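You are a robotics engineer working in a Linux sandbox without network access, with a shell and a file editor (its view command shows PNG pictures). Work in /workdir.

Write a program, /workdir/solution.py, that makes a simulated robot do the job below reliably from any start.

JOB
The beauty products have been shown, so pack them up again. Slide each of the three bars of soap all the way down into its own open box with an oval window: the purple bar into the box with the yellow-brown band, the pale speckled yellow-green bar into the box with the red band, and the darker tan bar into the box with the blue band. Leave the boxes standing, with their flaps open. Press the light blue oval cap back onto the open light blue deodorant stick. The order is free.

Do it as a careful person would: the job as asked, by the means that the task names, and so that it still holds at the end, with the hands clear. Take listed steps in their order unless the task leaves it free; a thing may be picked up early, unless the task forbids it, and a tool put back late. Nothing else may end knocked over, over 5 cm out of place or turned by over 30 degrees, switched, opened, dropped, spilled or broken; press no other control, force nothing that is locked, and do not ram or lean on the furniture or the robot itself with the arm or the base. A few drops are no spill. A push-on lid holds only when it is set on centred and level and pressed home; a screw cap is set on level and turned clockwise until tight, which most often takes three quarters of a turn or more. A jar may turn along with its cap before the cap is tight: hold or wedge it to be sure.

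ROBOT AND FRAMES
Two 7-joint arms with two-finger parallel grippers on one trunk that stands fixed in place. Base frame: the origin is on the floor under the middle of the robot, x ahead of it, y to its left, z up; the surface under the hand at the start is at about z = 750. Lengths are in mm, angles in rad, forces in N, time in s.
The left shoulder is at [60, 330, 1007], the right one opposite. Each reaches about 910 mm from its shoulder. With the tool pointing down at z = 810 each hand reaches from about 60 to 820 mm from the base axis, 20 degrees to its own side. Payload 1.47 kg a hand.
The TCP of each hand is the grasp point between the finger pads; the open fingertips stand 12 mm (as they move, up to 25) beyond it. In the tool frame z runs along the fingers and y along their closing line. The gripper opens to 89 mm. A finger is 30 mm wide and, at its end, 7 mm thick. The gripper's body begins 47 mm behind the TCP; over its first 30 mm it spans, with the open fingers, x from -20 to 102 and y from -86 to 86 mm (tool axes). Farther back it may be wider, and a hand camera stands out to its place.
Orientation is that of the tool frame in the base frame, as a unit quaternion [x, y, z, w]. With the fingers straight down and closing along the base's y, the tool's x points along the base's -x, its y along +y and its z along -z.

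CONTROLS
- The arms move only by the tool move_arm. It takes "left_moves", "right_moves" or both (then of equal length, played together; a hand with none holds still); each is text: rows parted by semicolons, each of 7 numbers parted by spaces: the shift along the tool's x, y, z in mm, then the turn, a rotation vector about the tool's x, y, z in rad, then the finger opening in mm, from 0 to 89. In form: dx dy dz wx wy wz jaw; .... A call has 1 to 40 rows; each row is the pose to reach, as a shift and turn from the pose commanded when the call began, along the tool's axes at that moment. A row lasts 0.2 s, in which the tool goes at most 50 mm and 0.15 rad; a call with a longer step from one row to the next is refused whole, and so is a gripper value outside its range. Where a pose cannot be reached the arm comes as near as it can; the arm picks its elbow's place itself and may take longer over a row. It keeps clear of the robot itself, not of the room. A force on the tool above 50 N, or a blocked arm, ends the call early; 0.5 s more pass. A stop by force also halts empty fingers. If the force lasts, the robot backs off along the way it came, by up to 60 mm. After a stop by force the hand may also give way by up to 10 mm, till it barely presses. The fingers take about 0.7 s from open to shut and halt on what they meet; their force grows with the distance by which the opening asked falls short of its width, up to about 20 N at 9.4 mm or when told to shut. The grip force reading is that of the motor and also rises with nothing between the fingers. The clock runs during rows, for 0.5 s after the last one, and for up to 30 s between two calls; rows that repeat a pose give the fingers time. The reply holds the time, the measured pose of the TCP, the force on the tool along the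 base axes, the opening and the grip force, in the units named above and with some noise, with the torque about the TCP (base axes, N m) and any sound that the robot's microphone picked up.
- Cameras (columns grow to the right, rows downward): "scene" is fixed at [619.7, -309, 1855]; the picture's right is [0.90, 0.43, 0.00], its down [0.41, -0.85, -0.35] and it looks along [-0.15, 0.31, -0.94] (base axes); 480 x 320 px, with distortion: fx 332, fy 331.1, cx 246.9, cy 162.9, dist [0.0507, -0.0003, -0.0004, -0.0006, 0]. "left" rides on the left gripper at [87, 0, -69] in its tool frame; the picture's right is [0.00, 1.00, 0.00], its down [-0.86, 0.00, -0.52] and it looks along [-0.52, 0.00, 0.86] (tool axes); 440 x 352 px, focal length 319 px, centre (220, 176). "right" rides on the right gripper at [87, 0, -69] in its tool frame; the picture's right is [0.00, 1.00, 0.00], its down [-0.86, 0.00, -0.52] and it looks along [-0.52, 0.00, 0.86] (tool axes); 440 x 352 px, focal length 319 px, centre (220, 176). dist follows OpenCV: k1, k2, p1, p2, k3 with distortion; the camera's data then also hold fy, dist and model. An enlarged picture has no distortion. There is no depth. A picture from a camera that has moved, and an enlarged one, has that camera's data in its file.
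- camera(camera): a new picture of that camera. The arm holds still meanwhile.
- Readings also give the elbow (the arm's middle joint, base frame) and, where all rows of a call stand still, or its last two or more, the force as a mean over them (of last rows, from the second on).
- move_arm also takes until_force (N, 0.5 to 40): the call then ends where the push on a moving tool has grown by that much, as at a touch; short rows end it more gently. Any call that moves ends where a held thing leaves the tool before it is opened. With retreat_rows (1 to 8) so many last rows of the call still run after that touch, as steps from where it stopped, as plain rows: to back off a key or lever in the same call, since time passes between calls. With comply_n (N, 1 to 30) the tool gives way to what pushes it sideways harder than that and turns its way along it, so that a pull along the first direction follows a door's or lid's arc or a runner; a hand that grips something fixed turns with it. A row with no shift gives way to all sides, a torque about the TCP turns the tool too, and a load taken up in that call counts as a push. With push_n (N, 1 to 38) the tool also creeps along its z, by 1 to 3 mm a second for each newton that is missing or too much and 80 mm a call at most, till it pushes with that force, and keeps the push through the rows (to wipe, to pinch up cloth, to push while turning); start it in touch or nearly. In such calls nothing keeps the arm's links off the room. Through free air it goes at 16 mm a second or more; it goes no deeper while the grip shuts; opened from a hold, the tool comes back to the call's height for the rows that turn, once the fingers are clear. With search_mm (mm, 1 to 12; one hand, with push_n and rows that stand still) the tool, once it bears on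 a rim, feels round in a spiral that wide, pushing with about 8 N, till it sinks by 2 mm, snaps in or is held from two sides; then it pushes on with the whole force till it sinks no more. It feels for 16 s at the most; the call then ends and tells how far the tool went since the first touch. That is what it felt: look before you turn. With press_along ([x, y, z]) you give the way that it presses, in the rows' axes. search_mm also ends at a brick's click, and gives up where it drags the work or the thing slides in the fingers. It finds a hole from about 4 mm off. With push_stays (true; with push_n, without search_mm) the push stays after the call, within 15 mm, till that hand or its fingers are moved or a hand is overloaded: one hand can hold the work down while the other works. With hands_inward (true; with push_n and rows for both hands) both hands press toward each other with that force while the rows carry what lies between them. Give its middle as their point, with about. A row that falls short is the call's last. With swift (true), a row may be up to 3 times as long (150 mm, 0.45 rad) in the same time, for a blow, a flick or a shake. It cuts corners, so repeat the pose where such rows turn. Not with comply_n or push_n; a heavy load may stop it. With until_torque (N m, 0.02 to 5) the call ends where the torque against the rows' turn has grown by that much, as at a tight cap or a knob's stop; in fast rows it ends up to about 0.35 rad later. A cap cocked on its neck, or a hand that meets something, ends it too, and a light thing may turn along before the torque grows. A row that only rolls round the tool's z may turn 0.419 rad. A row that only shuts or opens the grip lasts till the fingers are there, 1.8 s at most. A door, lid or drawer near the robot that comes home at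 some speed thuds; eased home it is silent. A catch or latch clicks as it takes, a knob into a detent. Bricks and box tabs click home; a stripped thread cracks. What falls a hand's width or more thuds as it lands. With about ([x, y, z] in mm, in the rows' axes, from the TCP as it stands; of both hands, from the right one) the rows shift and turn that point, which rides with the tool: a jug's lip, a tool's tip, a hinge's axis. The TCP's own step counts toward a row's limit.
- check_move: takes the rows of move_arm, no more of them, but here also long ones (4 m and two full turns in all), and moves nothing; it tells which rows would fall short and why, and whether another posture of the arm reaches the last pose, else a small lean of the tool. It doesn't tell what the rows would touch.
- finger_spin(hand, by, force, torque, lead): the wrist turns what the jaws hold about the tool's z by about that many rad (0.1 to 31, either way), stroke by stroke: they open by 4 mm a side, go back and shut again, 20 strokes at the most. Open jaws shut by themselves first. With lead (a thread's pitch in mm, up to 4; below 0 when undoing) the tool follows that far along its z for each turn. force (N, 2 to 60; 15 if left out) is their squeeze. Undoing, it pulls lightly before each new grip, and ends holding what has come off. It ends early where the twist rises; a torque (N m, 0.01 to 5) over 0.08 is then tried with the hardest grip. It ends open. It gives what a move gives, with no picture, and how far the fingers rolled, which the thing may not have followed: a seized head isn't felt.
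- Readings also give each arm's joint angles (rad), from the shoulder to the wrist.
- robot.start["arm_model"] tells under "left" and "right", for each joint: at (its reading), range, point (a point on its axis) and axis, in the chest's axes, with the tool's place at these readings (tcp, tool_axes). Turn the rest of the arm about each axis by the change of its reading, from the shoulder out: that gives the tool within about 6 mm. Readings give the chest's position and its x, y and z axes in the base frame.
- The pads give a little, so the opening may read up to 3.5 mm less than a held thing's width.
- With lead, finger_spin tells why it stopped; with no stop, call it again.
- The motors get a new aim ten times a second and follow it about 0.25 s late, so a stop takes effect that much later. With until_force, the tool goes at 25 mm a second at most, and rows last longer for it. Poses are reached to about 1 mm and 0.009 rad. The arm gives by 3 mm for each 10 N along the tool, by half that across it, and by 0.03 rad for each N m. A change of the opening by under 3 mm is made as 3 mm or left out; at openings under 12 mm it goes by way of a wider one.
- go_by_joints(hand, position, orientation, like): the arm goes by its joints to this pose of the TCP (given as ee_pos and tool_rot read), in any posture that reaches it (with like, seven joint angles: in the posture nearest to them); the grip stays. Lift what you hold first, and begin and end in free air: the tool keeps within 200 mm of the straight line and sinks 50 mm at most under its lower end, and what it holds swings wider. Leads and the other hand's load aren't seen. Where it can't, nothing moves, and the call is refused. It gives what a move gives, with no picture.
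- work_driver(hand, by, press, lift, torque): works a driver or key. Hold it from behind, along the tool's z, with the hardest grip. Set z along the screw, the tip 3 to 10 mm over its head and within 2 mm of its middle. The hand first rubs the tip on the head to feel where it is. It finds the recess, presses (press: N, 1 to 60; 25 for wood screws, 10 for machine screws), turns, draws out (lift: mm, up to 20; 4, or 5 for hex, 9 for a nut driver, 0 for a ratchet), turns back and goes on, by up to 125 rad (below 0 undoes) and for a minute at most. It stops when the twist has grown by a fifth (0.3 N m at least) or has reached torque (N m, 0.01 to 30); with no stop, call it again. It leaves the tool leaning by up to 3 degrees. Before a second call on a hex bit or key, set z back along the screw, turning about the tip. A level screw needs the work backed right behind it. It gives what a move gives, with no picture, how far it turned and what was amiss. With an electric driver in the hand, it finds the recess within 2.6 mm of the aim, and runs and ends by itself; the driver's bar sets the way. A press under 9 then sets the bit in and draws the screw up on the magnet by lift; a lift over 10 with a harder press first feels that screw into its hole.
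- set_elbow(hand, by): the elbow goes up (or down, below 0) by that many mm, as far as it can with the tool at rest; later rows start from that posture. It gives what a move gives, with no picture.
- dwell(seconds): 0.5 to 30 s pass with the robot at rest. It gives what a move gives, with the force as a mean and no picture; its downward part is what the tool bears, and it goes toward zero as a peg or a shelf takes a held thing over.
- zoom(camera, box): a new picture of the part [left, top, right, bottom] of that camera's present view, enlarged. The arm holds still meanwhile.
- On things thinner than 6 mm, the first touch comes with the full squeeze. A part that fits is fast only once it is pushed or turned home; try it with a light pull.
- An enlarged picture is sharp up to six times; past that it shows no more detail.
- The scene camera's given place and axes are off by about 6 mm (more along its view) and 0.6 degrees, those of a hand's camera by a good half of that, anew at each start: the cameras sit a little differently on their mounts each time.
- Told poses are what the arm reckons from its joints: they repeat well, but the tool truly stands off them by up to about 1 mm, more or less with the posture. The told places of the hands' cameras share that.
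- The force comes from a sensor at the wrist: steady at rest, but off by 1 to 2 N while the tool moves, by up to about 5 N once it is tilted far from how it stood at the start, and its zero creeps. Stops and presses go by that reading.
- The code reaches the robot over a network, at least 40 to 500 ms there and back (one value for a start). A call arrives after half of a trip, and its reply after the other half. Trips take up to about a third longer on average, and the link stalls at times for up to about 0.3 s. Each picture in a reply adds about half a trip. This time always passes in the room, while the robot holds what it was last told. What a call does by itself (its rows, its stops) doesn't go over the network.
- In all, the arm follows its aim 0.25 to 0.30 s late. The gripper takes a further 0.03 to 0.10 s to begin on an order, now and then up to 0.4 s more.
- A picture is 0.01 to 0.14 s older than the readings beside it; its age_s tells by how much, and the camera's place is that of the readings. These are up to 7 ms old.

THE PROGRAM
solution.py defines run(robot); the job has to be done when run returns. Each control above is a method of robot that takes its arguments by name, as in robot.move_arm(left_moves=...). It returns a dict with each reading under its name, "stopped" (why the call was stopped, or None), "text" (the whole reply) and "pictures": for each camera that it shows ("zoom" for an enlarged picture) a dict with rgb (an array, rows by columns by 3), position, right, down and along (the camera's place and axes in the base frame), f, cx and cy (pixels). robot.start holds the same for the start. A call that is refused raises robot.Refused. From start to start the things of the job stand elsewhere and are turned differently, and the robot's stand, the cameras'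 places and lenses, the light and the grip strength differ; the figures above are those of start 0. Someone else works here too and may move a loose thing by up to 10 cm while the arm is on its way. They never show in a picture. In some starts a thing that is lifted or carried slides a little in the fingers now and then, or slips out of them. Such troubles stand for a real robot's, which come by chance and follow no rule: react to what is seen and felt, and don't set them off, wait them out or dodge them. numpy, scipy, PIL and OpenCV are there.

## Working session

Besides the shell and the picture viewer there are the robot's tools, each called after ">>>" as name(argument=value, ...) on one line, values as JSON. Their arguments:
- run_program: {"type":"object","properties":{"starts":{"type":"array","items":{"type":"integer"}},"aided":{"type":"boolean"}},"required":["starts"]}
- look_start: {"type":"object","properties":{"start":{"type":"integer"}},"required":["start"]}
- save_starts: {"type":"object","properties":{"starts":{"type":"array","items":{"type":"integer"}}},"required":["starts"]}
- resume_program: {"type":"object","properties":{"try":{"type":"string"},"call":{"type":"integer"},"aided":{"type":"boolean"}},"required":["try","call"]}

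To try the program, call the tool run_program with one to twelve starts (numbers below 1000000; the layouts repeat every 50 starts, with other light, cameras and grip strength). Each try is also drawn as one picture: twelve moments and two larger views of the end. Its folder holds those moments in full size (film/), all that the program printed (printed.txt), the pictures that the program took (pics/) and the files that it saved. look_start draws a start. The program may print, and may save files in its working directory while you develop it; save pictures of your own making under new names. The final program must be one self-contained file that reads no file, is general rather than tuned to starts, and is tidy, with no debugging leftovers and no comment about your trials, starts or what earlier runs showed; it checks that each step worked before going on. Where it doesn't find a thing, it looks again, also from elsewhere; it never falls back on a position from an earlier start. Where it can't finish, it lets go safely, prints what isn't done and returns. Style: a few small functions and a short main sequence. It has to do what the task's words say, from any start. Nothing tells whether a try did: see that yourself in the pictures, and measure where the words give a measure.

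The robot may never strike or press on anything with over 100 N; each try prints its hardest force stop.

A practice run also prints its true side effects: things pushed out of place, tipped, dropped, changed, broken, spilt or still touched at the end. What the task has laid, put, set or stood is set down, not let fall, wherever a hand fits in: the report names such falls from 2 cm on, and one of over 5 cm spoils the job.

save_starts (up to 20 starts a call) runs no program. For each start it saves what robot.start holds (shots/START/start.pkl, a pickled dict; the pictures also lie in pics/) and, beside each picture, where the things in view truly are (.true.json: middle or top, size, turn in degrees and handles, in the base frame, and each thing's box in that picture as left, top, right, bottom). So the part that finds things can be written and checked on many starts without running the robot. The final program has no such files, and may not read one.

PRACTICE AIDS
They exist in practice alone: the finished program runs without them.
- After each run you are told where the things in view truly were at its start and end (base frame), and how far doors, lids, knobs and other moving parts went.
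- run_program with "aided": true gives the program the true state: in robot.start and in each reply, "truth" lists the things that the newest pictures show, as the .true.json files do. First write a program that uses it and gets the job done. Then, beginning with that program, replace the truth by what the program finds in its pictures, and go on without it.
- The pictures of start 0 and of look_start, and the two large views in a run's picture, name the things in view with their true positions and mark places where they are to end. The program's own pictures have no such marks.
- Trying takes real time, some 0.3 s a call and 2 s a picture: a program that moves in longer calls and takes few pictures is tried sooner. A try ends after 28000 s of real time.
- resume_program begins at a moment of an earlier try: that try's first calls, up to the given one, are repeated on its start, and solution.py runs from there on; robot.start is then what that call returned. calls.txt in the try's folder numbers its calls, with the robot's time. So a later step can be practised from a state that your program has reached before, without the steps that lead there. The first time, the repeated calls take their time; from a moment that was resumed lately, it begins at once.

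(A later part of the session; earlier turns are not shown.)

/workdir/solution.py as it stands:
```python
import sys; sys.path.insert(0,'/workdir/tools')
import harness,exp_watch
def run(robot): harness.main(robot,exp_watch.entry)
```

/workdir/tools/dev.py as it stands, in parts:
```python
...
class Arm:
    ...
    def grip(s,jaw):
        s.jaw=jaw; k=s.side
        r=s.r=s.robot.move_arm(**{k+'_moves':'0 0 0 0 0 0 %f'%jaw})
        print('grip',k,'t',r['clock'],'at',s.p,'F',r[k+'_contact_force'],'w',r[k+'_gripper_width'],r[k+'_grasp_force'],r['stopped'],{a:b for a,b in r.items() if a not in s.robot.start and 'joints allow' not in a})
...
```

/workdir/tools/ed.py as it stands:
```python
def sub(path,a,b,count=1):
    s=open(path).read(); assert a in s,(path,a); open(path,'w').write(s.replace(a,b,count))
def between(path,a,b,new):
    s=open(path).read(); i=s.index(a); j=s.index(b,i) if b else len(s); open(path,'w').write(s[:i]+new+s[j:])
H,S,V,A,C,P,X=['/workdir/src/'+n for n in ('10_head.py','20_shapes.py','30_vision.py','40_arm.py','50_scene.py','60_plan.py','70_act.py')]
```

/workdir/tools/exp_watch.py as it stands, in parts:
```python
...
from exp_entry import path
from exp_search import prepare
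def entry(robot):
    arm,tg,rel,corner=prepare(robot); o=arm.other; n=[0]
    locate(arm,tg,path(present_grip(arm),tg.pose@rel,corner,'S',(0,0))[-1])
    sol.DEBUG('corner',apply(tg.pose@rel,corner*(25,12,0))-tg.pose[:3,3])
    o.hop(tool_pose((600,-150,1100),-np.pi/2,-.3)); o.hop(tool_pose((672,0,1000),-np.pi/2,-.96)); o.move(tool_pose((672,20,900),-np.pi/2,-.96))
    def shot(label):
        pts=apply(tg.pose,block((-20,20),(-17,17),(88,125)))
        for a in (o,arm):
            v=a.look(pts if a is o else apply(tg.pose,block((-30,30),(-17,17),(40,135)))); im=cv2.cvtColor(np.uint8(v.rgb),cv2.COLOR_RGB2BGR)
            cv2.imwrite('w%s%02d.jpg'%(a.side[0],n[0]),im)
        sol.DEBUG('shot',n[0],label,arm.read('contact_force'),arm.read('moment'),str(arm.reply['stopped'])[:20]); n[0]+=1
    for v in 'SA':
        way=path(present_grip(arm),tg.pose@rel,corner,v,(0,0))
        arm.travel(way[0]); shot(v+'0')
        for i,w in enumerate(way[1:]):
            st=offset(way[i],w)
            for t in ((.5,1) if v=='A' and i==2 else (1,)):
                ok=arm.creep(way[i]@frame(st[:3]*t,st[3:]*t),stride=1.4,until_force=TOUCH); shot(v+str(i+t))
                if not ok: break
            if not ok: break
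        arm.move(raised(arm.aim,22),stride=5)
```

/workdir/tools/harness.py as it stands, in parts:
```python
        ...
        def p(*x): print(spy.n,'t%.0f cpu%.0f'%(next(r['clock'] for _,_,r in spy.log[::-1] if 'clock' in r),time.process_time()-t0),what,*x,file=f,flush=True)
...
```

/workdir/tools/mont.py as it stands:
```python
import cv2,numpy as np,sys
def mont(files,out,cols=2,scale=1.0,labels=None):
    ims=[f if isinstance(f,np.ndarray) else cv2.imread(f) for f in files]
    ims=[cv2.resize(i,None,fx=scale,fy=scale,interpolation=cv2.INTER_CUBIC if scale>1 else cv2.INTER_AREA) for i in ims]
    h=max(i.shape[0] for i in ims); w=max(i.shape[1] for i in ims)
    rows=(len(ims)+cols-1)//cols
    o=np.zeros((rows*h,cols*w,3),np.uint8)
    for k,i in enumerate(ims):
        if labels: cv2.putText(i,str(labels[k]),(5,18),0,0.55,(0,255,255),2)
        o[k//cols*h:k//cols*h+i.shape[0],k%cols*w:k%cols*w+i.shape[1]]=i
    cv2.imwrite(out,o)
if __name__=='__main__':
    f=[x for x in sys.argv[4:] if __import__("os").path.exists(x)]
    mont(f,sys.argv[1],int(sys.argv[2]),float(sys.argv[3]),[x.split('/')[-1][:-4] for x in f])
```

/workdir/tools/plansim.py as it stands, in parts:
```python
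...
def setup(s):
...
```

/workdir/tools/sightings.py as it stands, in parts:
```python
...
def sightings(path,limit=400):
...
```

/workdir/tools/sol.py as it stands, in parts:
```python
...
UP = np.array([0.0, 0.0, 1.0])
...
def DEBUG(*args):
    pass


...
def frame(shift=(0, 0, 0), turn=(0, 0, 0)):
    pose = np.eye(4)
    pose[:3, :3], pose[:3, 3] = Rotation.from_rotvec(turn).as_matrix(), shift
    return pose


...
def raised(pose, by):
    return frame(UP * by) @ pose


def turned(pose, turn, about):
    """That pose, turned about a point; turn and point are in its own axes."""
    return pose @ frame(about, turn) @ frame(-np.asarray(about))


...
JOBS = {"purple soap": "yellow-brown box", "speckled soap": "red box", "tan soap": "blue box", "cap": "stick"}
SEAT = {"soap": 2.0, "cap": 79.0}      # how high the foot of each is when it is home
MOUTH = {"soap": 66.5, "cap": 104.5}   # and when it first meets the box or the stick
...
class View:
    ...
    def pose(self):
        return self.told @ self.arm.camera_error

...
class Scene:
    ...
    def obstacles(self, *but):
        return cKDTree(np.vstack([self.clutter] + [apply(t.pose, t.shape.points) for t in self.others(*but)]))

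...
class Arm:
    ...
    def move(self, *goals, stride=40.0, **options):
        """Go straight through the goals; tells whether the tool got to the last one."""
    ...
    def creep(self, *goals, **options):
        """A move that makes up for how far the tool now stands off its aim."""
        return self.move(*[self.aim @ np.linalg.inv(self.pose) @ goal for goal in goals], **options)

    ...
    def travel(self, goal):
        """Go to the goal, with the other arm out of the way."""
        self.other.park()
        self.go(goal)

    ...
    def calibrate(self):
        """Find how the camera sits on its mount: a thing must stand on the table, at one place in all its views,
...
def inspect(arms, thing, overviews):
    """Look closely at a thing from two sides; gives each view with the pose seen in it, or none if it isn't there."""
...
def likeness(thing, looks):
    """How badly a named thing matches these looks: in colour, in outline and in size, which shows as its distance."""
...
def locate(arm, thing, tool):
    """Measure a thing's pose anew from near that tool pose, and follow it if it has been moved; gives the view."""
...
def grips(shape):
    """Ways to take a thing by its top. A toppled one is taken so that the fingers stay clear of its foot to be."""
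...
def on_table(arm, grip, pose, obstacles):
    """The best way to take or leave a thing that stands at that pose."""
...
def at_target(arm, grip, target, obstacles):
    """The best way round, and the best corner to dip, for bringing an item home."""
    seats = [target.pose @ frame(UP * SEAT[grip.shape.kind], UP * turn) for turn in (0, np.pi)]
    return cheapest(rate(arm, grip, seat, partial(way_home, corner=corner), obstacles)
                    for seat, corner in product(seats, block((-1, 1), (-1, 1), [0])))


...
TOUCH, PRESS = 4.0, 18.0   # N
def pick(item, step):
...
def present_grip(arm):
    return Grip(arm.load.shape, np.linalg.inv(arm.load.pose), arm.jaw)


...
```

>>> run_program(starts=[76], aided=true)

```text
start 76: the program ran to its end; ended at 60 s after 51 calls; force stops 0; side effects: deodorant/cap is still touched; picture: runs/024_start76/film.png
truly, at the start (base frame, mm): lavender soap middle [455.0, 51.0, 778.0], turned -41.0 degrees; mint soap middle [477.0, -247.0, 778.0], turned 44.0 degrees; mint soap box top [615.0, -62.0, 752.0], turned -90.0 degrees; oatmeal soap middle [327.0, 155.0, 778.0], turned -138.0 degrees; oatmeal soap box top [710.0, 99.0, 752.0], turned 150.0 degrees; deodorant stick middle [672.0, 209.0, 802.0], turned 92.0 degrees; deodorant cap middle [570.0, 240.0, 767.0], turned -90.0 degrees; mint soap box flap middle [646.0, -62.0, 823.0], turned to 160.0 degrees (shut 0.0, open 160.0); mint soap box middle [615.0, -62.0, 783.0], turned -90.0 degrees; oatmeal soap box flap middle [694.0, 72.0, 823.0], turned to 160.0 degrees (shut 0.0, open 160.0); body butter jar lid middle [717.0, 310.0, 808.0], turned -76.0 degrees; oatmeal soap box middle [710.0, 99.0, 783.0], turned 150.0 degrees; perfume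 vial middle [621.0, -207.0, 758.0], turned -93.0 degrees; body butter jar middle [717.0, 310.0, 780.0], turned -76.0 degrees; lavender soap box flap middle [716.0, -37.0, 823.0], turned to 160.0 degrees (shut 0.0, open 160.0); perfume sample box flap middle [623.0, -261.0, 759.0], turned to 0.0 degrees (shut 0.0, open 160.0)
truly, at the end (base frame, mm): lavender soap middle [455.0, 51.0, 778.0], turned -41.0 degrees; mint soap middle [477.0, -247.0, 778.0], turned 44.0 degrees; mint soap box top [615.0, -62.0, 752.0], turned -90.0 degrees; oatmeal soap middle [327.0, 155.0, 778.0], turned -138.0 degrees; deodorant stick middle [672.0, 209.0, 802.0], turned 92.0 degrees; deodorant cap middle [681.0, 212.0, 894.0], turned -89.0 degrees; body butter jar lid middle [717.0, 310.0, 808.0], turned -76.0 degrees; oatmeal soap box flap middle [694.0, 72.0, 823.0], turned to 160.0 degrees (shut 0.0, open 160.0); body butter jar middle [717.0, 310.0, 780.0], turned -76.0 degrees; oatmeal soap box middle [710.0, 99.0, 783.0], turned 150.0 degrees; oil dropper middle [850.0, 209.0, 802.0], turned -76.0 degrees; foundation cap middle [837.0, 289.0, 820.0], turned -82.0 degrees; face oil box flap middle [878.0, 171.0, 844.0], turned to -0.0 degrees (shut 0.0, open 160.0); face oil bottle middle [850.0, 209.0, 780.0], turned -76.0 degrees; foundation bottle middle [837.0, 289.0, 788.0], turned -82.0 degrees; primer tube middle [838.0, 331.0, 804.0], turned 101.0 degrees
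truly, parts that move: mint soap box flap turns from 0 (shut) to 160 (open) degrees: 160 at the start, 160 to 160 on the way, 160 at the end; oatmeal soap box flap turns from 0 (shut) to 160 (open) degrees: 160 at the start, 160 to 160 on the way, 160 at the end; lavender soap box flap turns from 0 (shut) to 160 (open) degrees: 160 at the start, 160 to 160 on the way, 160 at the end; perfume sample box flap turns from 0 (shut) to 160 (open) degrees: 0 at the start, 0 to 0 on the way, 0 at the end; yellow cage lid turns from 0 (shut) to 105 (open) degrees: -0 at the start, -0 to -0 on the way, -0 at the end; face oil box flap turns from 0 (shut) to 160 (open) degrees: -0 at the start, -0 to -0 on the way, -0 at the end
BAD[455.0, 51.0, 778.0] BAD[477.0, -247.0, 778.0] BAD[327.0, 155.0, 778.0] BAD[681.0, 212.0, 894.0] cpu 2
```

```bash
cd /workdir && grep -hE "shot|corner" runs/024_*/dbg.txt | cut -d' ' -f4- | cut -c1-200; python tools/mont.py view/m.png 4 1 runs/024_start76/wr*.jpg runs/024_start76/wl0[1346].jpg
```

```text
corner [ 17.9  -20.73  79.  ]
shot 0 S0 [0.1, 0.0, -0.1] [0.03, 0.01, -0.02] None
shot 1 S1 [-0.4, 0.0, 1.0] [0.01, 0.02, -0.01] stopped in row 9 (le
shot 2 A0 [0.1, -0.1, -0.2] [0.03, 0.02, 0.01] None
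shot 3 A1 [0.3, -0.2, -0.1] [0.04, 0.05, 0.0] None
shot 4 A2 [0.1, -0.8, 0.5] [0.01, -0.03, 0.02] None
shot 5 A2.5 [0.9, -0.5, 2.2] [-0.09, 0.03, 0.01] stopped in row 6 (le
```

View /workdir/view/m.png

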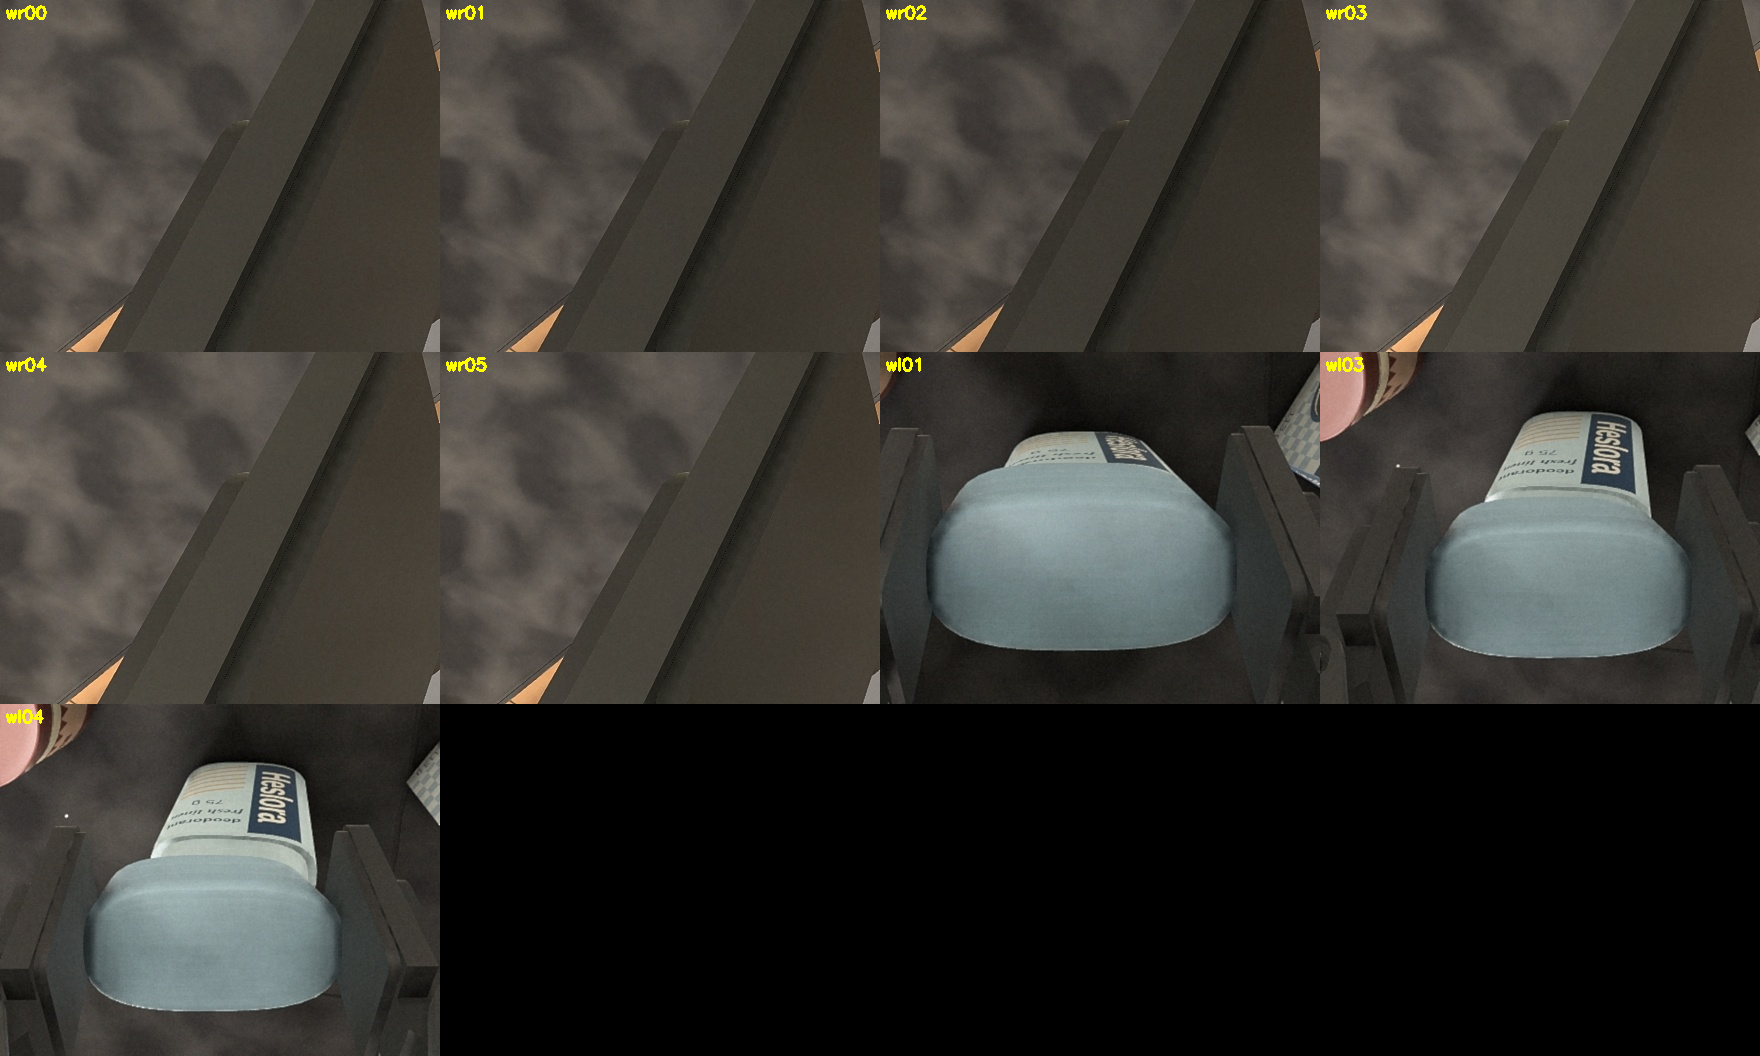

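```bash
cd /workdir && sed -n 24,29p runs/024_start76/log.txt | cut -c1-420; grep refused runs/024_start76/dbg.txt | cut -c1-250
```

```text
24 34.3 go_by_joints {'hand': 'right'} [[599.8, -149.0, 1099.9], [0.9, 0.7, -0.6], 88.8, [0.023, 0.271, 0.222, 1.37, 0.237, 1.438, 1.785]]  
25 36.5 go_by_joints {'hand': 'right'} [[671.8, 0.3, 1000.0], [3.3, 2.7, -0.4], 88.8, [-0.134, 0.661, 0.565, 1.407, 0.717, 0.967, 1.489]]  
26 38.4 move_arm {'right_moves': '3 rows'} [[671.8, 19.6, 900.2], [3.1, 2.7, -0.8], 88.8, [-0.086, 0.81, 0.559, 1.449, 0.747, 0.817, 1.349]]  
27 39.2 move_arm {'right_moves': '1 rows'} [[671.7, 19.7, 930.9], [3.2, 3.0, -0.7], 88.8, [-0.086, 0.761, 0.555, 1.436, 0.74, 0.857, 1.4]]  
28 40.8 go_by_joints {'hand': 'right'} [[570.4, -183.0, 1027.9], [1.6, 1.5, -0.5], 88.8, [-0.208, 0.26, 0.291, 1.628, 0.497, 1.414, 1.241]]  
29 42.2 go_by_joints {'hand': 'right'} [[467.8, -386.0, 1123.2], [0.0, 0.3, -0.1], 88.8, [0.049, -0.098, -0.25, 1.681, 0.113, 1.688, 0.798]]  
```

```bash
cd /workdir && sed -i 's/arm.travel(way\[0\])/arm.go(way[0])/' tools/exp_watch.py
```

```text
(no output)
```

>>> run_program(starts=[76], aided=true)

```text
start 76: the program ran to its end; ended at 52 s after 47 calls; force stops 0; side effects: deodorant/cap is still touched; picture: runs/025_start76/film.png
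truly, at the start (base frame, mm): lavender soap middle [455.0, 51.0, 778.0], turned -41.0 degrees; mint soap middle [477.0, -247.0, 778.0], turned 44.0 degrees; mint soap box top [615.0, -62.0, 752.0], turned -90.0 degrees; oatmeal soap middle [327.0, 155.0, 778.0], turned -138.0 degrees; oatmeal soap box top [710.0, 99.0, 752.0], turned 150.0 degrees; deodorant stick middle [672.0, 209.0, 802.0], turned 92.0 degrees; deodorant cap middle [570.0, 240.0, 767.0], turned -90.0 degrees; mint soap box flap middle [646.0, -62.0, 823.0], turned to 160.0 degrees (shut 0.0, open 160.0); mint soap box middle [615.0, -62.0, 783.0], turned -90.0 degrees; oatmeal soap box flap middle [694.0, 72.0, 823.0], turned to 160.0 degrees (shut 0.0, open 160.0); body butter jar lid middle [717.0, 310.0, 808.0], turned -76.0 degrees; oatmeal soap box middle [710.0, 99.0, 783.0], turned 150.0 degrees; perfume vial middle [621.0, -207.0, 758.0], turned -93.0 degrees; body butter jar middle [717.0, 310.0, 780.0], turned -76.0 degrees; lavender soap box flap middle [716.0, -37.0, 823.0], turned to 160.0 degrees (shut 0.0, open 160.0); perfume sample box flap middle [623.0, -261.0, 759.0], turned to 0.0 degrees (shut 0.0, open 160.0)
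truly, at the end (base frame, mm): lavender soap middle [455.0, 51.0, 778.0], turned -41.0 degrees; mint soap box top [615.0, -62.0, 752.0], turned -90.0 degrees; oatmeal soap middle [327.0, 155.0, 778.0], turned -138.0 degrees; oatmeal soap box top [710.0, 99.0, 752.0], turned 150.0 degrees; deodorant stick middle [672.0, 209.0, 802.0], turned 92.0 degrees; deodorant cap middle [681.0, 212.0, 893.0], turned -89.0 degrees; oatmeal soap box flap middle [694.0, 72.0, 823.0], turned to 160.0 degrees (shut 0.0, open 160.0); lavender soap box flap middle [716.0, -37.0, 823.0], turned to 160.0 degrees (shut 0.0, open 160.0); mint soap box flap middle [646.0, -62.0, 823.0], turned to 160.0 degrees (shut 0.0, open 160.0); body butter jar lid middle [717.0, 310.0, 808.0], turned -76.0 degrees; oatmeal soap box middle [710.0, 99.0, 783.0], turned 150.0 degrees; lavender soap box middle [746.0, -28.0, 783.0], turned 106.0 degrees; mint soap box middle [615.0, -62.0, 783.0], turned -90.0 degrees; body butter jar middle [717.0, 310.0, 780.0], turned -76.0 degrees; oil dropper middle [850.0, 209.0, 802.0], turned -76.0 degrees; foundation cap middle [837.0, 289.0, 820.0], turned -82.0 degrees
truly, parts that move: mint soap box flap turns from 0 (shut) to 160 (open) degrees: 160 at the start, 160 to 160 on the way, 160 at the end; oatmeal soap box flap turns from 0 (shut) to 160 (open) degrees: 160 at the start, 160 to 160 on the way, 160 at the end; lavender soap box flap turns from 0 (shut) to 160 (open) degrees: 160 at the start, 160 to 160 on the way, 160 at the end; perfume sample box flap turns from 0 (shut) to 160 (open) degrees: 0 at the start, 0 to 0 on the way, 0 at the end; yellow cage lid turns from 0 (shut) to 105 (open) degrees: -0 at the start, -0 to -0 on the way, -0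 at the end; face oil box flap turns from 0 (shut) to 160 (open) degrees: -0 at the start, -0 to -0 on the way, -0 at the end
BAD[455.0, 51.0, 778.0] BAD[477.0, -247.0, 778.0] BAD[327.0, 155.0, 778.0] BAD[681.0, 212.0, 893.0] cpu 1
```

```bash
cd /workdir && python tools/mont.py view/m.png 3 1.3 runs/025_start76/wr*.jpg
```

```text
(no output)
```

View /workdir/view/m.png

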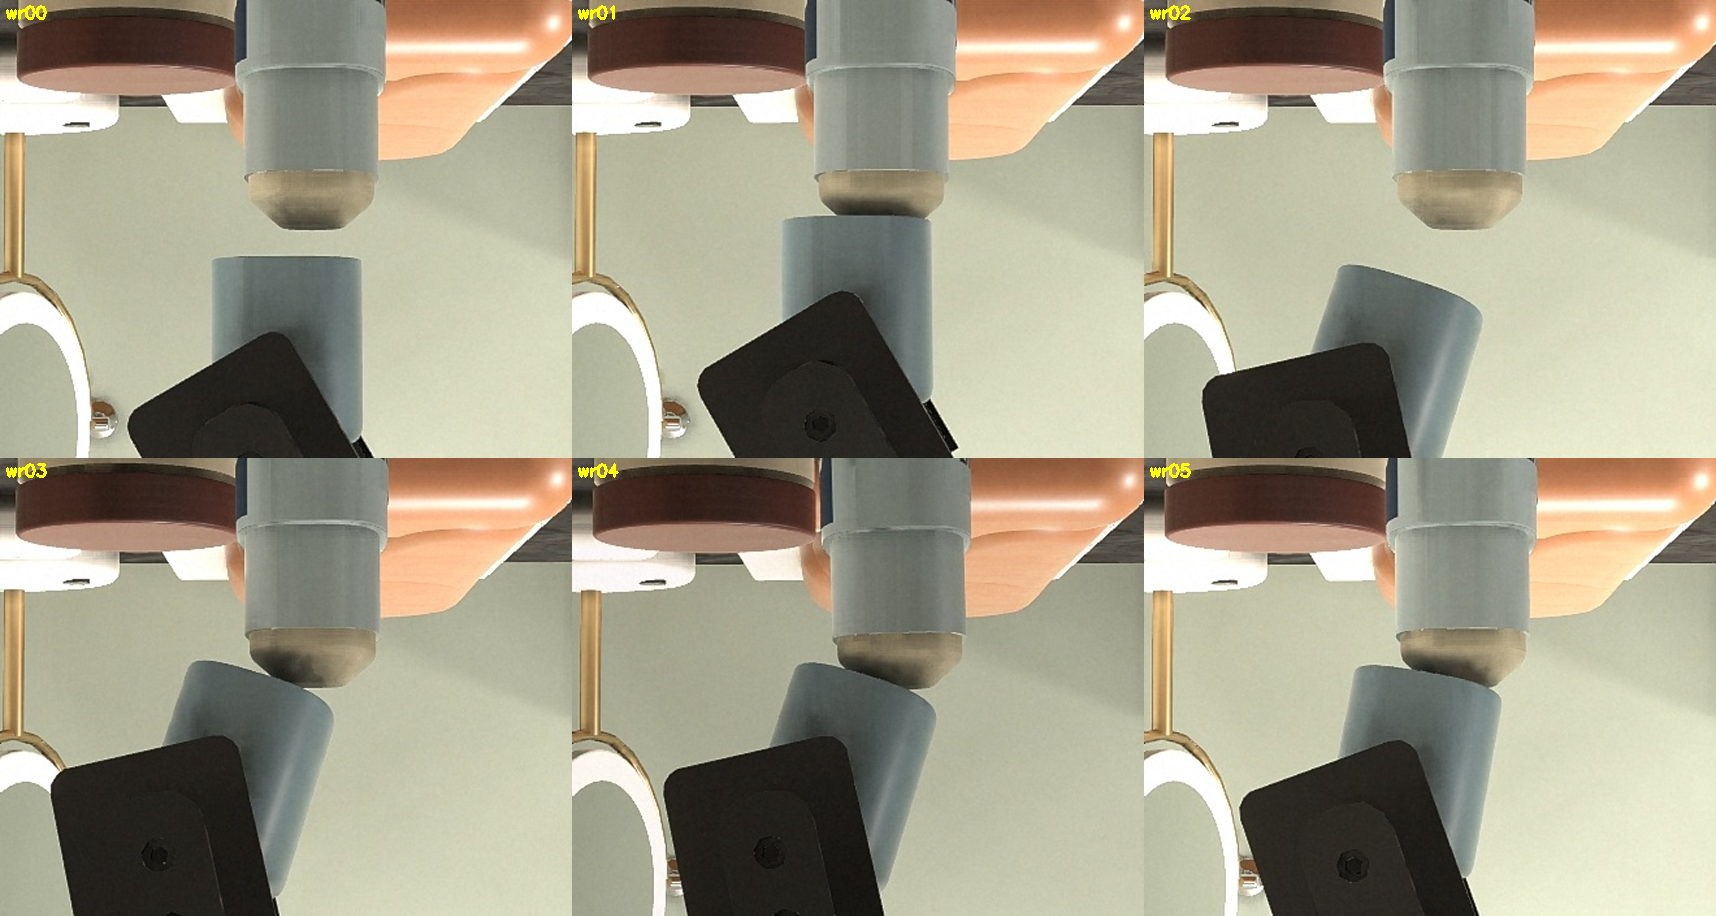

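```bash
cd /workdir && for s in 69 97 53; do grep inspect runs/022_start$s/dbg.txt | sed -n 2p | cut -c1-200; done
cat > tools/exp_entry.py <<'E'
import sys; sys.path.insert(0,'/workdir/tools')
from sol import *
import sol,plansim,pickle,os
CASES={69:('cap',0,15),76:('cap',1,30),97:('tan soap',1,0),53:('tan soap',0,30)}
# x,y shift to wall, rise, tilt share x, y
PATH={'S':[(0,0,7,0,0),(0,0,-12,0,0)],
 'A':[(-4,-4,7,1,1),(-4,-4,-5,1,1),(2,2,-5.5,1,1),(2.5,2.5,-6.5,0,0),(0,0,-12,0,0)],
 'B':[(-4,-4,7,1,1),(-4,-4,-5,1,1),(2.5,-4,-5,1,1),(2.5,-4,-4.5,0,1),(2,2.5,-4.5,0,1),(2,2.5,-6,0,0),(0,0,-12,0,0)],
 'Y':[(0,-4,7,0,1),(0,-4,-4,0,1),(0,2.5,-4,0,1),(0,2.5,-6,0,0),(0,0,-12,0,0)],
 'X':[(-4,0,7,1.5,0),(-4,0,-5,1.5,0),(2.5,0,-5,1.5,0),(2.5,0,-6,0,0),(0,0,-12,0,0)]}
def path(grip,pose,corner,name,off):
    shape=grip.shape; mouth=raised(pose,MOUTH[shape.kind]-SEAT[shape.kind])@frame((*off,0)); foot=corner*shape.size/2
    w=corner if shape.kind=='soap' else -corner
    return [turned(mouth@frame(w*(x,y,0)+UP*z),np.cross(UP,corner*(.14*a,.3*b,0)),foot)@grip.tool for x,y,z,a,b in PATH[name]]
def prepare(robot):
    S=int(os.getcwd().split('start')[-1]); name,ends,lean=CASES[S]
    _,sc=plansim.setup(S%50); arms=l,r=Arm(robot,'left',sc),Arm(robot,'right',sc); l.other,r.other=r,l
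    it,tg=sc.things[name],sc.things[JOBS[name]]; ob=sc.obstacles(it); be=sc.obstacles(it,tg)
    G=[g for g in grips(it.shape) if (g.width>40)==ends and g.cost<.61*ends+.71*np.radians(lean)**2+.01 and abs(np.degrees(np.arcsin(g.tool[2,0]))-lean)<1]
    t,lv=min(((on_table(a,g,it.pose,ob),at_target(a,g,tg,be)) for a in arms for g in G),key=lambda p:p[0].cost+p[1].cost); arm=t.arm
    rel=np.linalg.inv(tg.pose)@lv.pose
    looks=inspect([arm],tg,[]); arm.sightings.append(likeness(tg,looks).sightings); arm.calibrate()
    pick(it,t); return arm,tg,rel,lv.way.keywords['corner']
def entry(robot):
    arm,tg,rel,corner=prepare(robot); res={}
    offs=[(0,0),(1.3,0),(-1.3,0),(0,1.3),(0,-1.3),(2.7,0),(-2.7,0),(0,2.7),(0,-2.7),(2,2),(-2,-2),(2,-2),(-2,2)]
    for off in offs:
        for v in 'SAY':
            if v=='S' and abs(off[0])==2: continue
            locate(arm,tg,path(present_grip(arm),tg.pose@rel,corner,'S',(0,0))[-1])
            way=path(present_grip(arm),tg.pose@rel,corner,v,np.multiply(off,corner[:2]))
            arm.travel(way[0]); ok=arm.creep(*way,stride=1.4,until_force=TOUCH); sol.DEBUG('trial',v,off,ok,round(arm.pose[2,3]-way[-1][2,3],1),str(arm.reply['stopped'])[11:17])
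            res[v]=res.get(v,'')+('+' if ok else '-'); arm.move(raised(arm.aim,22),stride=5)
    print(res)
E
sed -i 's/exp_watch/exp_entry/g' solution.py; sed -i 's/^from exp_search import prepare/from exp_entry import prepare/' tools/exp_watch.py
```

```text
9 t12 cpu1 inspect l stick 0.99 seen 1.00 [ 1.7   2.93 -5.44 -0.5   0.37  0.08]  vs deodorant stick [ 0.3 -1.8 -4.9] dyaw 0.6 tilt 0
9 t16 cpu3 inspect r blue box 0.88 seen 1.00 [ 0.51  4.95 -2.82 -0.05  0.16 -0.07]  vs oatmeal soap box [ 3.8 -1.7 -2.2] dyaw -0.6 tilt 0
8 t14 cpu3 inspect r blue box 0.93 seen 1.00 [-3.21  6.88  7.15 -0.26  0.42  0.32]  vs oatmeal soap box [ 1.3 -0.4  7.8] dyaw 0.7 tilt 0
```

>>> run_program(starts=[76,69], aided=true)

```text
start 76: the program ran to its end; ended at 373 s after 231 calls; force stops 0; side effects: deodorant/cap is still touched; picture: runs/026_start76/film.png
truly, at the start (base frame, mm): lavender soap middle [455.0, 51.0, 778.0], turned -41.0 degrees; mint soap middle [477.0, -247.0, 778.0], turned 44.0 degrees; mint soap box top [615.0, -62.0, 752.0], turned -90.0 degrees; oatmeal soap middle [327.0, 155.0, 778.0], turned -138.0 degrees; oatmeal soap box top [710.0, 99.0, 752.0], turned 150.0 degrees; deodorant stick middle [672.0, 209.0, 802.0], turned 92.0 degrees; deodorant cap middle [570.0, 240.0, 767.0], turned -90.0 degrees; mint soap box flap middle [646.0, -62.0, 823.0], turned to 160.0 degrees (shut 0.0, open 160.0); mint soap box middle [615.0, -62.0, 783.0], turned -90.0 degrees; oatmeal soap box flap middle [694.0, 72.0, 823.0], turned to 160.0 degrees (shut 0.0, open 160.0); body butter jar lid middle [717.0, 310.0, 808.0], turned -76.0 degrees; oatmeal soap box middle [710.0, 99.0, 783.0], turned 150.0 degrees; perfume vial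 middle [621.0, -207.0, 758.0], turned -93.0 degrees; body butter jar middle [717.0, 310.0, 780.0], turned -76.0 degrees; lavender soap box flap middle [716.0, -37.0, 823.0], turned to 160.0 degrees (shut 0.0, open 160.0); perfume sample box flap middle [623.0, -261.0, 759.0], turned to 0.0 degrees (shut 0.0, open 160.0)
truly, at the end (base frame, mm): lavender soap middle [455.0, 51.0, 778.0], turned -41.0 degrees; mint soap middle [477.0, -247.0, 778.0], turned 44.0 degrees; mint soap box top [615.0, -62.0, 752.0], turned -90.0 degrees; oatmeal soap middle [327.0, 155.0, 778.0], turned -138.0 degrees; deodorant stick middle [670.0, 210.0, 802.0], turned 90.0 degrees; deodorant cap middle [673.0, 212.0, 890.0], turned -89.0 degrees; body butter jar lid middle [717.0, 310.0, 808.0], turned -76.0 degrees; oatmeal soap box flap middle [694.0, 72.0, 823.0], turned to 160.0 degrees (shut 0.0, open 160.0); body butter jar middle [717.0, 310.0, 780.0], turned -76.0 degrees; oatmeal soap box middle [710.0, 99.0, 783.0], turned 150.0 degrees; foundation cap middle [837.0, 289.0, 820.0], turned -82.0 degrees; oil dropper middle [850.0, 209.0, 802.0], turned -76.0 degrees; face oil box flap middle [878.0, 171.0, 844.0], turned to -0.0 degrees (shut 0.0, open 160.0); foundation bottle middle [837.0, 289.0, 788.0], turned -82.0 degrees; face oil bottle middle [850.0, 209.0, 780.0], turned -76.0 degrees; primer tube middle [838.0, 331.0, 804.0], turned 101.0 degrees
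truly, parts that move: mint soap box flap turns from 0 (shut) to 160 (open) degrees: 160 at the start, 160 to 160 on the way, 160 at the end; oatmeal soap box flap turns from 0 (shut) to 160 (open) degrees: 160 at the start, 160 to 160 on the way, 160 at the end; lavender soap box flap turns from 0 (shut) to 160 (open) degrees: 160 at the start, 160 to 160 on the way, 160 at the end; perfume sample box flap turns from 0 (shut) to 160 (open) degrees: 0 at the start, 0 to 0 on the way, 0 at the end; yellow cage lid turns from 0 (shut) to 105 (open) degrees: -0 at the start, -0 to -0 on the way, -0 at the end; face oil box flap turns from 0 (shut) to 160 (open) degrees: -0 at the start, -0 to -0 on the way, -0 at the end
{'S': '-+-------', 'A': '-+--++---+-+-', 'Y': '++++++--++-+-'}
BAD[455.0, 51.0, 778.0] BAD[477.0, -247.0, 778.0] BAD[327.0, 155.0, 778.0] BAD[673.0, 212.0, 890.0] cpu 6

start 69: the program ran to its end; ended at 385 s after 232 calls; force stops 0; side effects: deodorant/cap is still touched; picture: runs/026_start69/film.png
truly, at the start (base frame, mm): lavender soap middle [225.0, -42.0, 778.0], turned -5.0 degrees; lavender soap box top [438.0, -49.0, 752.0], turned -129.0 degrees; mint soap middle [248.0, -117.0, 778.0], turned -33.0 degrees; mint soap box top [670.0, -80.0, 752.0], turned -67.0 degrees; oatmeal soap middle [364.0, 221.0, 778.0], turned -82.0 degrees; oatmeal soap box top [514.0, 67.0, 752.0], turned -156.0 degrees; deodorant stick middle [647.0, 97.0, 802.0], turned 139.0 degrees; lavender soap box flap middle [462.0, -69.0, 823.0], turned to 160.0 degrees (shut 0.0, open 160.0); lavender soap box middle [438.0, -49.0, 783.0], turned -129.0 degrees; oatmeal soap box flap middle [527.0, 39.0, 823.0], turned to 160.0 degrees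 (shut 0.0, open 160.0); mint soap box flap middle [698.0, -68.0, 823.0], turned to 160.0 degrees (shut 0.0, open 160.0); face sponge box flap middle [685.0, -247.0, 854.0], turned to -0.0 degrees (shut 0.0, open 160.0); perfume vial middle [521.0, -257.0, 758.0], turned -93.0 degrees; mint soap box middle [670.0, -80.0, 783.0], turned -67.0 degrees; oatmeal soap box middle [514.0, 67.0, 783.0], turned -156.0 degrees; perfume cap middle [565.0, -259.0, 758.0], turned -93.0 degrees
truly, at the end (base frame, mm): lavender soap middle [225.0, -42.0, 778.0], turned -5.0 degrees; lavender soap box top [438.0, -49.0, 752.0], turned -129.0 degrees; mint soap middle [248.0, -117.0, 778.0], turned -33.0 degrees; mint soap box top [670.0, -80.0, 752.0], turned -67.0 degrees; oatmeal soap middle [364.0, 221.0, 778.0], turned -82.0 degrees; oatmeal soap box top [514.0, 67.0, 752.0], turned -156.0 degrees; deodorant stick middle [648.0, 99.0, 802.0], turned 140.0 degrees; deodorant cap middle [647.0, 97.0, 881.0], turned 140.0 degrees; face oil box flap middle [778.0, 121.0, 844.0], turned to -0.0 degrees (shut 0.0, open 160.0); oil dropper middle [750.0, 159.0, 802.0], turned -76.0 degrees; oatmeal soap box flap middle [527.0, 39.0, 823.0], turned to 160.0 degrees (shut 0.0, open 160.0); face oil box middle [778.0, 121.0, 796.0], turned -81.0 degrees; face oil bottle middle [750.0, 159.0, 780.0], turned -76.0 degrees; mint soap box flap middle [698.0, -68.0, 823.0], turned to 160.0 degrees (shut 0.0, open 160.0); foundation cap middle [737.0, 239.0, 820.0], turned -82.0 degrees; oatmeal soap box middle [514.0, 67.0, 783.0], turned -156.0 degrees
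truly, parts that move: lavender soap box flap turns from 0 (shut) to 160 (open) degrees: 160 at the start, 160 to 160 on the way, 160 at the end; oatmeal soap box flap turns from 0 (shut) to 160 (open) degrees: 160 at the start, 160 to 160 on the way, 160 at the end; mint soap box flap turns from 0 (shut) to 160 (open) degrees: 160 at the start, 160 to 160 on the way, 160 at the end; face sponge box flap turns from 0 (shut) to 160 (open) degrees: -0 at the start, -0 to -0 on the way, -0 at the end; yellow cage lid turns from 0 (shut) to 105 (open) degrees: -0 at the start, -0 to -0 on the way, -0 at the end; black cage lid turns from 0 (shut) to 105 (open) degrees: -0 at the start, -0 to -0 on the way, -0 at the end; perfume sample box flap turns from 0 (shut) to 160 (open) degrees: 0 at the start, 0 to 0 on the way, 0 at the end; face oil box flap turns from 0 (shut) to 160 (open) degrees: -0 at the start, -0 to -0 on the way, -0 at the end
{'S': '+---+----', 'A': '++--++--+--+-', 'Y': '+++++--++-+-+'}
BAD[225.0, -42.0, 778.0] BAD[248.0, -117.0, 778.0] BAD[364.0, 221.0, 778.0] BAD[647.0, 97.0, 881.0] cpu 6
```

```bash
cd /workdir && python - <<'E'
import sys; sys.path.insert(0,'tools')
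from ed import *
f='tools/exp_entry.py'
sub(f," 'X':[(-4,0,7,1.5,0)"," 'X2':[(-12,0,7,1.8,0),(-12,0,-6,1.8,0),(1.5,0,-6,1.8,0),(2,0,-6.5,0,0),(0,0,-12,0,0)],\n 'Y2':[(0,-9,7,0,1.3),(0,-9,-5,0,1.3),(0,2,-5,0,1.3),(0,2.5,-6,0,0),(0,0,-12,0,0)],\n 'X':[(-4,0,7,1.5,0)")
between(f,"    offs=[","            locate","""    offs=[(0,0),(2,0),(-2,0),(3.3,0),(-3.3,0),(0,2),(0,-2),(0,3.3),(0,-3.3),(2,2),(-2,-2),(2,-2),(-2,2)]
    cap=tg.name=='stick'
    for off in offs:
        for v in ('X','X2','Y2') if cap else 'SAXY':
            if not cap and off==(0,0): continue
            off_=off
""")
sub(f,"np.multiply(off,corner[:2])","np.multiply(off,corner[:2])*(1 if cap else 1.15)")
E
```

```text
(no output)
```

>>> run_program(starts=[76,69,97], aided=true)

```text
start 76: the program ran to its end; ended at 462 s after 255 calls; force stops 0; side effects: deodorant/cap is still touched; picture: runs/027_start76/film.png
truly, at the start (base frame, mm): lavender soap middle [455.0, 51.0, 778.0], turned -41.0 degrees; mint soap middle [477.0, -247.0, 778.0], turned 44.0 degrees; mint soap box top [615.0, -62.0, 752.0], turned -90.0 degrees; oatmeal soap middle [327.0, 155.0, 778.0], turned -138.0 degrees; oatmeal soap box top [710.0, 99.0, 752.0], turned 150.0 degrees; deodorant stick middle [672.0, 209.0, 802.0], turned 92.0 degrees; deodorant cap middle [570.0, 240.0, 767.0], turned -90.0 degrees; mint soap box flap middle [646.0, -62.0, 823.0], turned to 160.0 degrees (shut 0.0, open 160.0); mint soap box middle [615.0, -62.0, 783.0], turned -90.0 degrees; oatmeal soap box flap middle [694.0, 72.0, 823.0], turned to 160.0 degrees (shut 0.0, open 160.0); body butter jar lid middle [717.0, 310.0, 808.0], turned -76.0 degrees; oatmeal soap box middle [710.0, 99.0, 783.0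], turned 150.0 degrees; perfume vial middle [621.0, -207.0, 758.0], turned -93.0 degrees; body butter jar middle [717.0, 310.0, 780.0], turned -76.0 degrees; lavender soap box flap middle [716.0, -37.0, 823.0], turned to 160.0 degrees (shut 0.0, open 160.0); perfume sample box flap middle [623.0, -261.0, 759.0], turned to 0.0 degrees (shut 0.0, open 160.0)
truly, at the end (base frame, mm): lavender soap middle [455.0, 51.0, 778.0], turned -41.0 degrees; mint soap middle [477.0, -247.0, 778.0], turned 44.0 degrees; mint soap box top [615.0, -62.0, 752.0], turned -90.0 degrees; oatmeal soap middle [327.0, 155.0, 778.0], turned -138.0 degrees; deodorant stick middle [667.0, 209.0, 802.0], turned 81.0 degrees; deodorant cap middle [669.0, 212.0, 889.0], turned -99.0 degrees; body butter jar lid middle [717.0, 310.0, 808.0], turned -76.0 degrees; oatmeal soap box flap middle [694.0, 72.0, 823.0], turned to 160.0 degrees (shut 0.0, open 160.0); body butter jar middle [717.0, 310.0, 780.0], turned -76.0 degrees; oatmeal soap box middle [710.0, 99.0, 783.0], turned 150.0 degrees; oil dropper middle [850.0, 209.0, 802.0], turned -76.0 degrees; foundation cap middle [837.0, 289.0, 820.0], turned -82.0 degrees; face oil box flap middle [878.0, 171.0, 844.0], turned to -0.0 degrees (shut 0.0, open 160.0); face oil bottle middle [850.0, 209.0, 780.0], turned -76.0 degrees; foundation bottle middle [837.0, 289.0, 788.0], turned -82.0 degrees; primer tube middle [838.0, 331.0, 804.0], turned 101.0 degrees
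truly, parts that move: mint soap box flap turns from 0 (shut) to 160 (open) degrees: 160 at the start, 160 to 160 on the way, 160 at the end; oatmeal soap box flap turns from 0 (shut) to 160 (open) degrees: 160 at the start, 160 to 160 on the way, 160 at the end; lavender soap box flap turns from 0 (shut) to 160 (open) degrees: 160 at the start, 160 to 160 on the way, 160 at the end; perfume sample box flap turns from 0 (shut) to 160 (open) degrees: 0 at the start, 0 to 0 on the way, 0 at the end; yellow cage lid turns from 0 (shut) to 105 (open) degrees: -0 at the start, -0 to -0 on the way, -0 at the end; face oil box flap turns from 0 (shut) to 160 (open) degrees: -0 at the start, -0 to -0 on the way, -0 at the end
{'X': '++++++-+-+--+', 'X2': '+++-++-+-++++', 'Y2': '+----+++++---'}
BAD[455.0, 51.0, 778.0] BAD[477.0, -247.0, 778.0] BAD[327.0, 155.0, 778.0] BAD[669.0, 212.0, 889.0] cpu 9

start 69: the program ran to its end; ended at 481 s after 256 calls; force stops 0; side effects: deodorant/cap is still touched; picture: runs/027_start69/film.png
truly, at the start (base frame, mm): lavender soap middle [225.0, -42.0, 778.0], turned -5.0 degrees; lavender soap box top [438.0, -49.0, 752.0], turned -129.0 degrees; mint soap middle [248.0, -117.0, 778.0], turned -33.0 degrees; mint soap box top [670.0, -80.0, 752.0], turned -67.0 degrees; oatmeal soap middle [364.0, 221.0, 778.0], turned -82.0 degrees; oatmeal soap box top [514.0, 67.0, 752.0], turned -156.0 degrees; deodorant stick middle [647.0, 97.0, 802.0], turned 139.0 degrees; lavender soap box flap middle [462.0, -69.0, 823.0], turned to 160.0 degrees (shut 0.0, open 160.0); lavender soap box middle [438.0, -49.0, 783.0], turned -129.0 degrees; oatmeal soap box flap middle [527.0, 39.0, 823.0], turned to 160.0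 degrees (shut 0.0, open 160.0); mint soap box flap middle [698.0, -68.0, 823.0], turned to 160.0 degrees (shut 0.0, open 160.0); face sponge box flap middle [685.0, -247.0, 854.0], turned to -0.0 degrees (shut 0.0, open 160.0); perfume vial middle [521.0, -257.0, 758.0], turned -93.0 degrees; mint soap box middle [670.0, -80.0, 783.0], turned -67.0 degrees; oatmeal soap box middle [514.0, 67.0, 783.0], turned -156.0 degrees; perfume cap middle [565.0, -259.0, 758.0], turned -93.0 degrees
truly, at the end (base frame, mm): lavender soap middle [225.0, -42.0, 778.0], turned -5.0 degrees; lavender soap box top [438.0, -49.0, 752.0], turned -129.0 degrees; mint soap middle [248.0, -117.0, 778.0], turned -33.0 degrees; mint soap box top [670.0, -80.0, 752.0], turned -67.0 degrees; oatmeal soap middle [364.0, 221.0, 778.0], turned -82.0 degrees; oatmeal soap box top [514.0, 67.0, 752.0], turned -156.0 degrees; deodorant stick middle [648.0, 96.0, 802.0], turned 145.0 degrees; deodorant cap middle [648.0, 92.0, 892.0], turned 146.0 degrees; face oil box flap middle [778.0, 121.0, 844.0], turned to -0.0 degrees (shut 0.0, open 160.0); oil dropper middle [750.0, 159.0, 802.0], turned -76.0 degrees; oatmeal soap box flap middle [527.0, 39.0, 823.0], turned to 160.0 degrees (shut 0.0, open 160.0); face oil box middle [778.0, 121.0, 796.0], turned -81.0 degrees; mint soap box flap middle [698.0, -68.0, 823.0], turned to 160.0 degrees (shut 0.0, open 160.0); face oil bottle middle [750.0, 159.0, 780.0], turned -76.0 degrees; oatmeal soap box middle [514.0, 67.0, 783.0], turned -156.0 degrees; foundation cap middle [737.0, 239.0, 820.0], turned -82.0 degrees
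truly, parts that move: lavender soap box flap turns from 0 (shut) to 160 (open) degrees: 160 at the start, 160 to 160 on the way, 160 at the end; oatmeal soap box flap turns from 0 (shut) to 160 (open) degrees: 160 at the start, 160 to 160 on the way, 160 at the end; mint soap box flap turns from 0 (shut) to 160 (open) degrees: 160 at the start, 160 to 160 on the way, 160 at the end; face sponge box flap turns from 0 (shut) to 160 (open) degrees: -0 at the start, -0 to -0 on the way, -0 at the end; yellow cage lid turns from 0 (shut) to 105 (open) degrees: -0 at the start, -0 to -0 on the way, -0 at the end; black cage lid turns from 0 (shut) to 105 (open) degrees: -0 at the start, -0 to -0 on the way, -0 at the end; perfume sample box flap turns from 0 (shut) to 160 (open) degrees: 0 at the start, 0 to 0 on the way, 0 at the end; face oil box flap turns from 0 (shut) to 160 (open) degrees: -0 at the start, -0 to -0 on the way, -0 at the end
{'X': '+++-+++++-++-', 'X2': '+++-+++-+-+++', 'Y2': '+-----+-+----'}
BAD[225.0, -42.0, 778.0] BAD[248.0, -117.0, 778.0] BAD[364.0, 221.0, 778.0] BAD[648.0, 92.0, 892.0] cpu 9

start 97: the program ran to its end; ended at 572 s after 312 calls; force stops 0; side effects: oatmeal soap is still touched; picture: runs/027_start97/film.png
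truly, at the start (base frame, mm): lavender soap middle [379.0, -110.0, 778.0], turned 125.0 degrees; lavender soap box top [706.0, -9.0, 752.0], turned 154.0 degrees; mint soap middle [294.0, -380.0, 778.0], turned -175.0 degrees; mint soap box top [581.0, -94.0, 752.0], turned 159.0 degrees; oatmeal soap middle [282.0, -25.0, 778.0], turned -144.0 degrees; oatmeal soap box top [689.0, -138.0, 752.0], turned -60.0 degrees; deodorant stick middle [820.0, 216.0, 802.0], turned 123.0 degrees; deodorant cap middle [470.0, 190.0, 767.0], turned -90.0 degrees; body butter jar lid middle [617.0, 260.0, 808.0], turned -76.0 degrees; body butter jar middle [617.0, 260.0, 780.0], turned -76.0 degrees; mint soap box flap middle [570.0, -123.0, 823.0], turned to 160.0 degrees (shut 0.0, open 160.0); foundation cap middle [737.0, 239.0, 820.0], turned -82.0 degrees; mint soap box middle [581.0, -94.0, 783.0], turned 159.0 degrees; oil dropper middle [750.0, 159.0, 802.0], turned -76.0 degrees; lavender soap box flap middle [692.0, -37.0, 823.0], turned to 160.0 degrees (shut 0.0, open 160.0); perfume vial middle [521.0, -257.0, 758.0], turned -93.0 degrees
truly, at the end (base frame, mm): lavender soap middle [379.0, -110.0, 778.0], turned 125.0 degrees; lavender soap box top [706.0, -9.0, 752.0], turned 154.0 degrees; mint soap middle [294.0, -380.0, 778.0], turned -175.0 degrees; mint soap box top [575.0, -93.0, 752.0], turned 160.0 degrees; oatmeal soap middle [652.0, -135.0, 868.0], turned 116.0 degrees; oatmeal soap box top [657.0, -131.0, 752.0], turned -63.0 degrees; deodorant stick middle [820.0, 216.0, 802.0], turned 123.0 degrees; oatmeal soap box flap middle [684.0, -117.0, 823.0], turned to 160.0 degrees (shut 0.0, open 160.0); mint soap box flap middle [565.0, -122.0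, 823.0], turned to 160.0 degrees (shut 0.0, open 160.0); oatmeal soap box middle [657.0, -131.0, 783.0], turned -63.0 degrees; face sponge box flap middle [685.0, -247.0, 854.0], turned to -0.0 degrees (shut 0.0, open 160.0); lavender soap box flap middle [692.0, -37.0, 823.0], turned to 160.0 degrees (shut 0.0, open 160.0); mint soap box middle [575.0, -93.0, 783.0], turned 160.0 degrees; face sponge box middle [682.0, -248.0, 809.0], turned -80.0 degrees; face sponge middle [757.0, -183.0, 765.0]; lavender soap box middle [706.0, -9.0, 783.0], turned 154.0 degrees
truly, parts that move: mint soap box flap turns from 0 (shut) to 160 (open) degrees: 160 at the start, 160 to 160 on the way, 160 at the end; lavender soap box flap turns from 0 (shut) to 160 (open) degrees: 160 at the start, 160 to 160 on the way, 160 at the end; perfume sample box flap turns from 0 (shut) to 160 (open) degrees: 0 at the start, 0 to 0 on the way, 0 at the end; face sponge box flap turns from 0 (shut) to 160 (open) degrees: -0 at the start, -0 to -0 on the way, -0 at the end; yellow cage lid turns from 0 (shut) to 105 (open) degrees: -0 at the start, -0 to -0 on the way, -0 at the end; oatmeal soap box flap turns from 0 (shut) to 160 (open) degrees: 160 at the start, 160 to 160 on the way, 160 at the end; citrus perfume spray head slides from 0 (shut) to 2 (open) mm: -0 at the start, -0 to -0 on the way, -0 at the end; face oil box flap turns from 0 (shut) to 160 (open) degrees: -0 at the start, -0 to -0 on the way, -0 at the end
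{'S': '------------', 'A': '++++++++++++', 'X': '++++--------', 'Y': '----++++--+-'}
BAD[379.0, -110.0, 778.0] BAD[294.0, -380.0, 778.0] BAD[652.0, -135.0, 868.0] BAD[470.0, 190.0, 767.0] cpu 17
```

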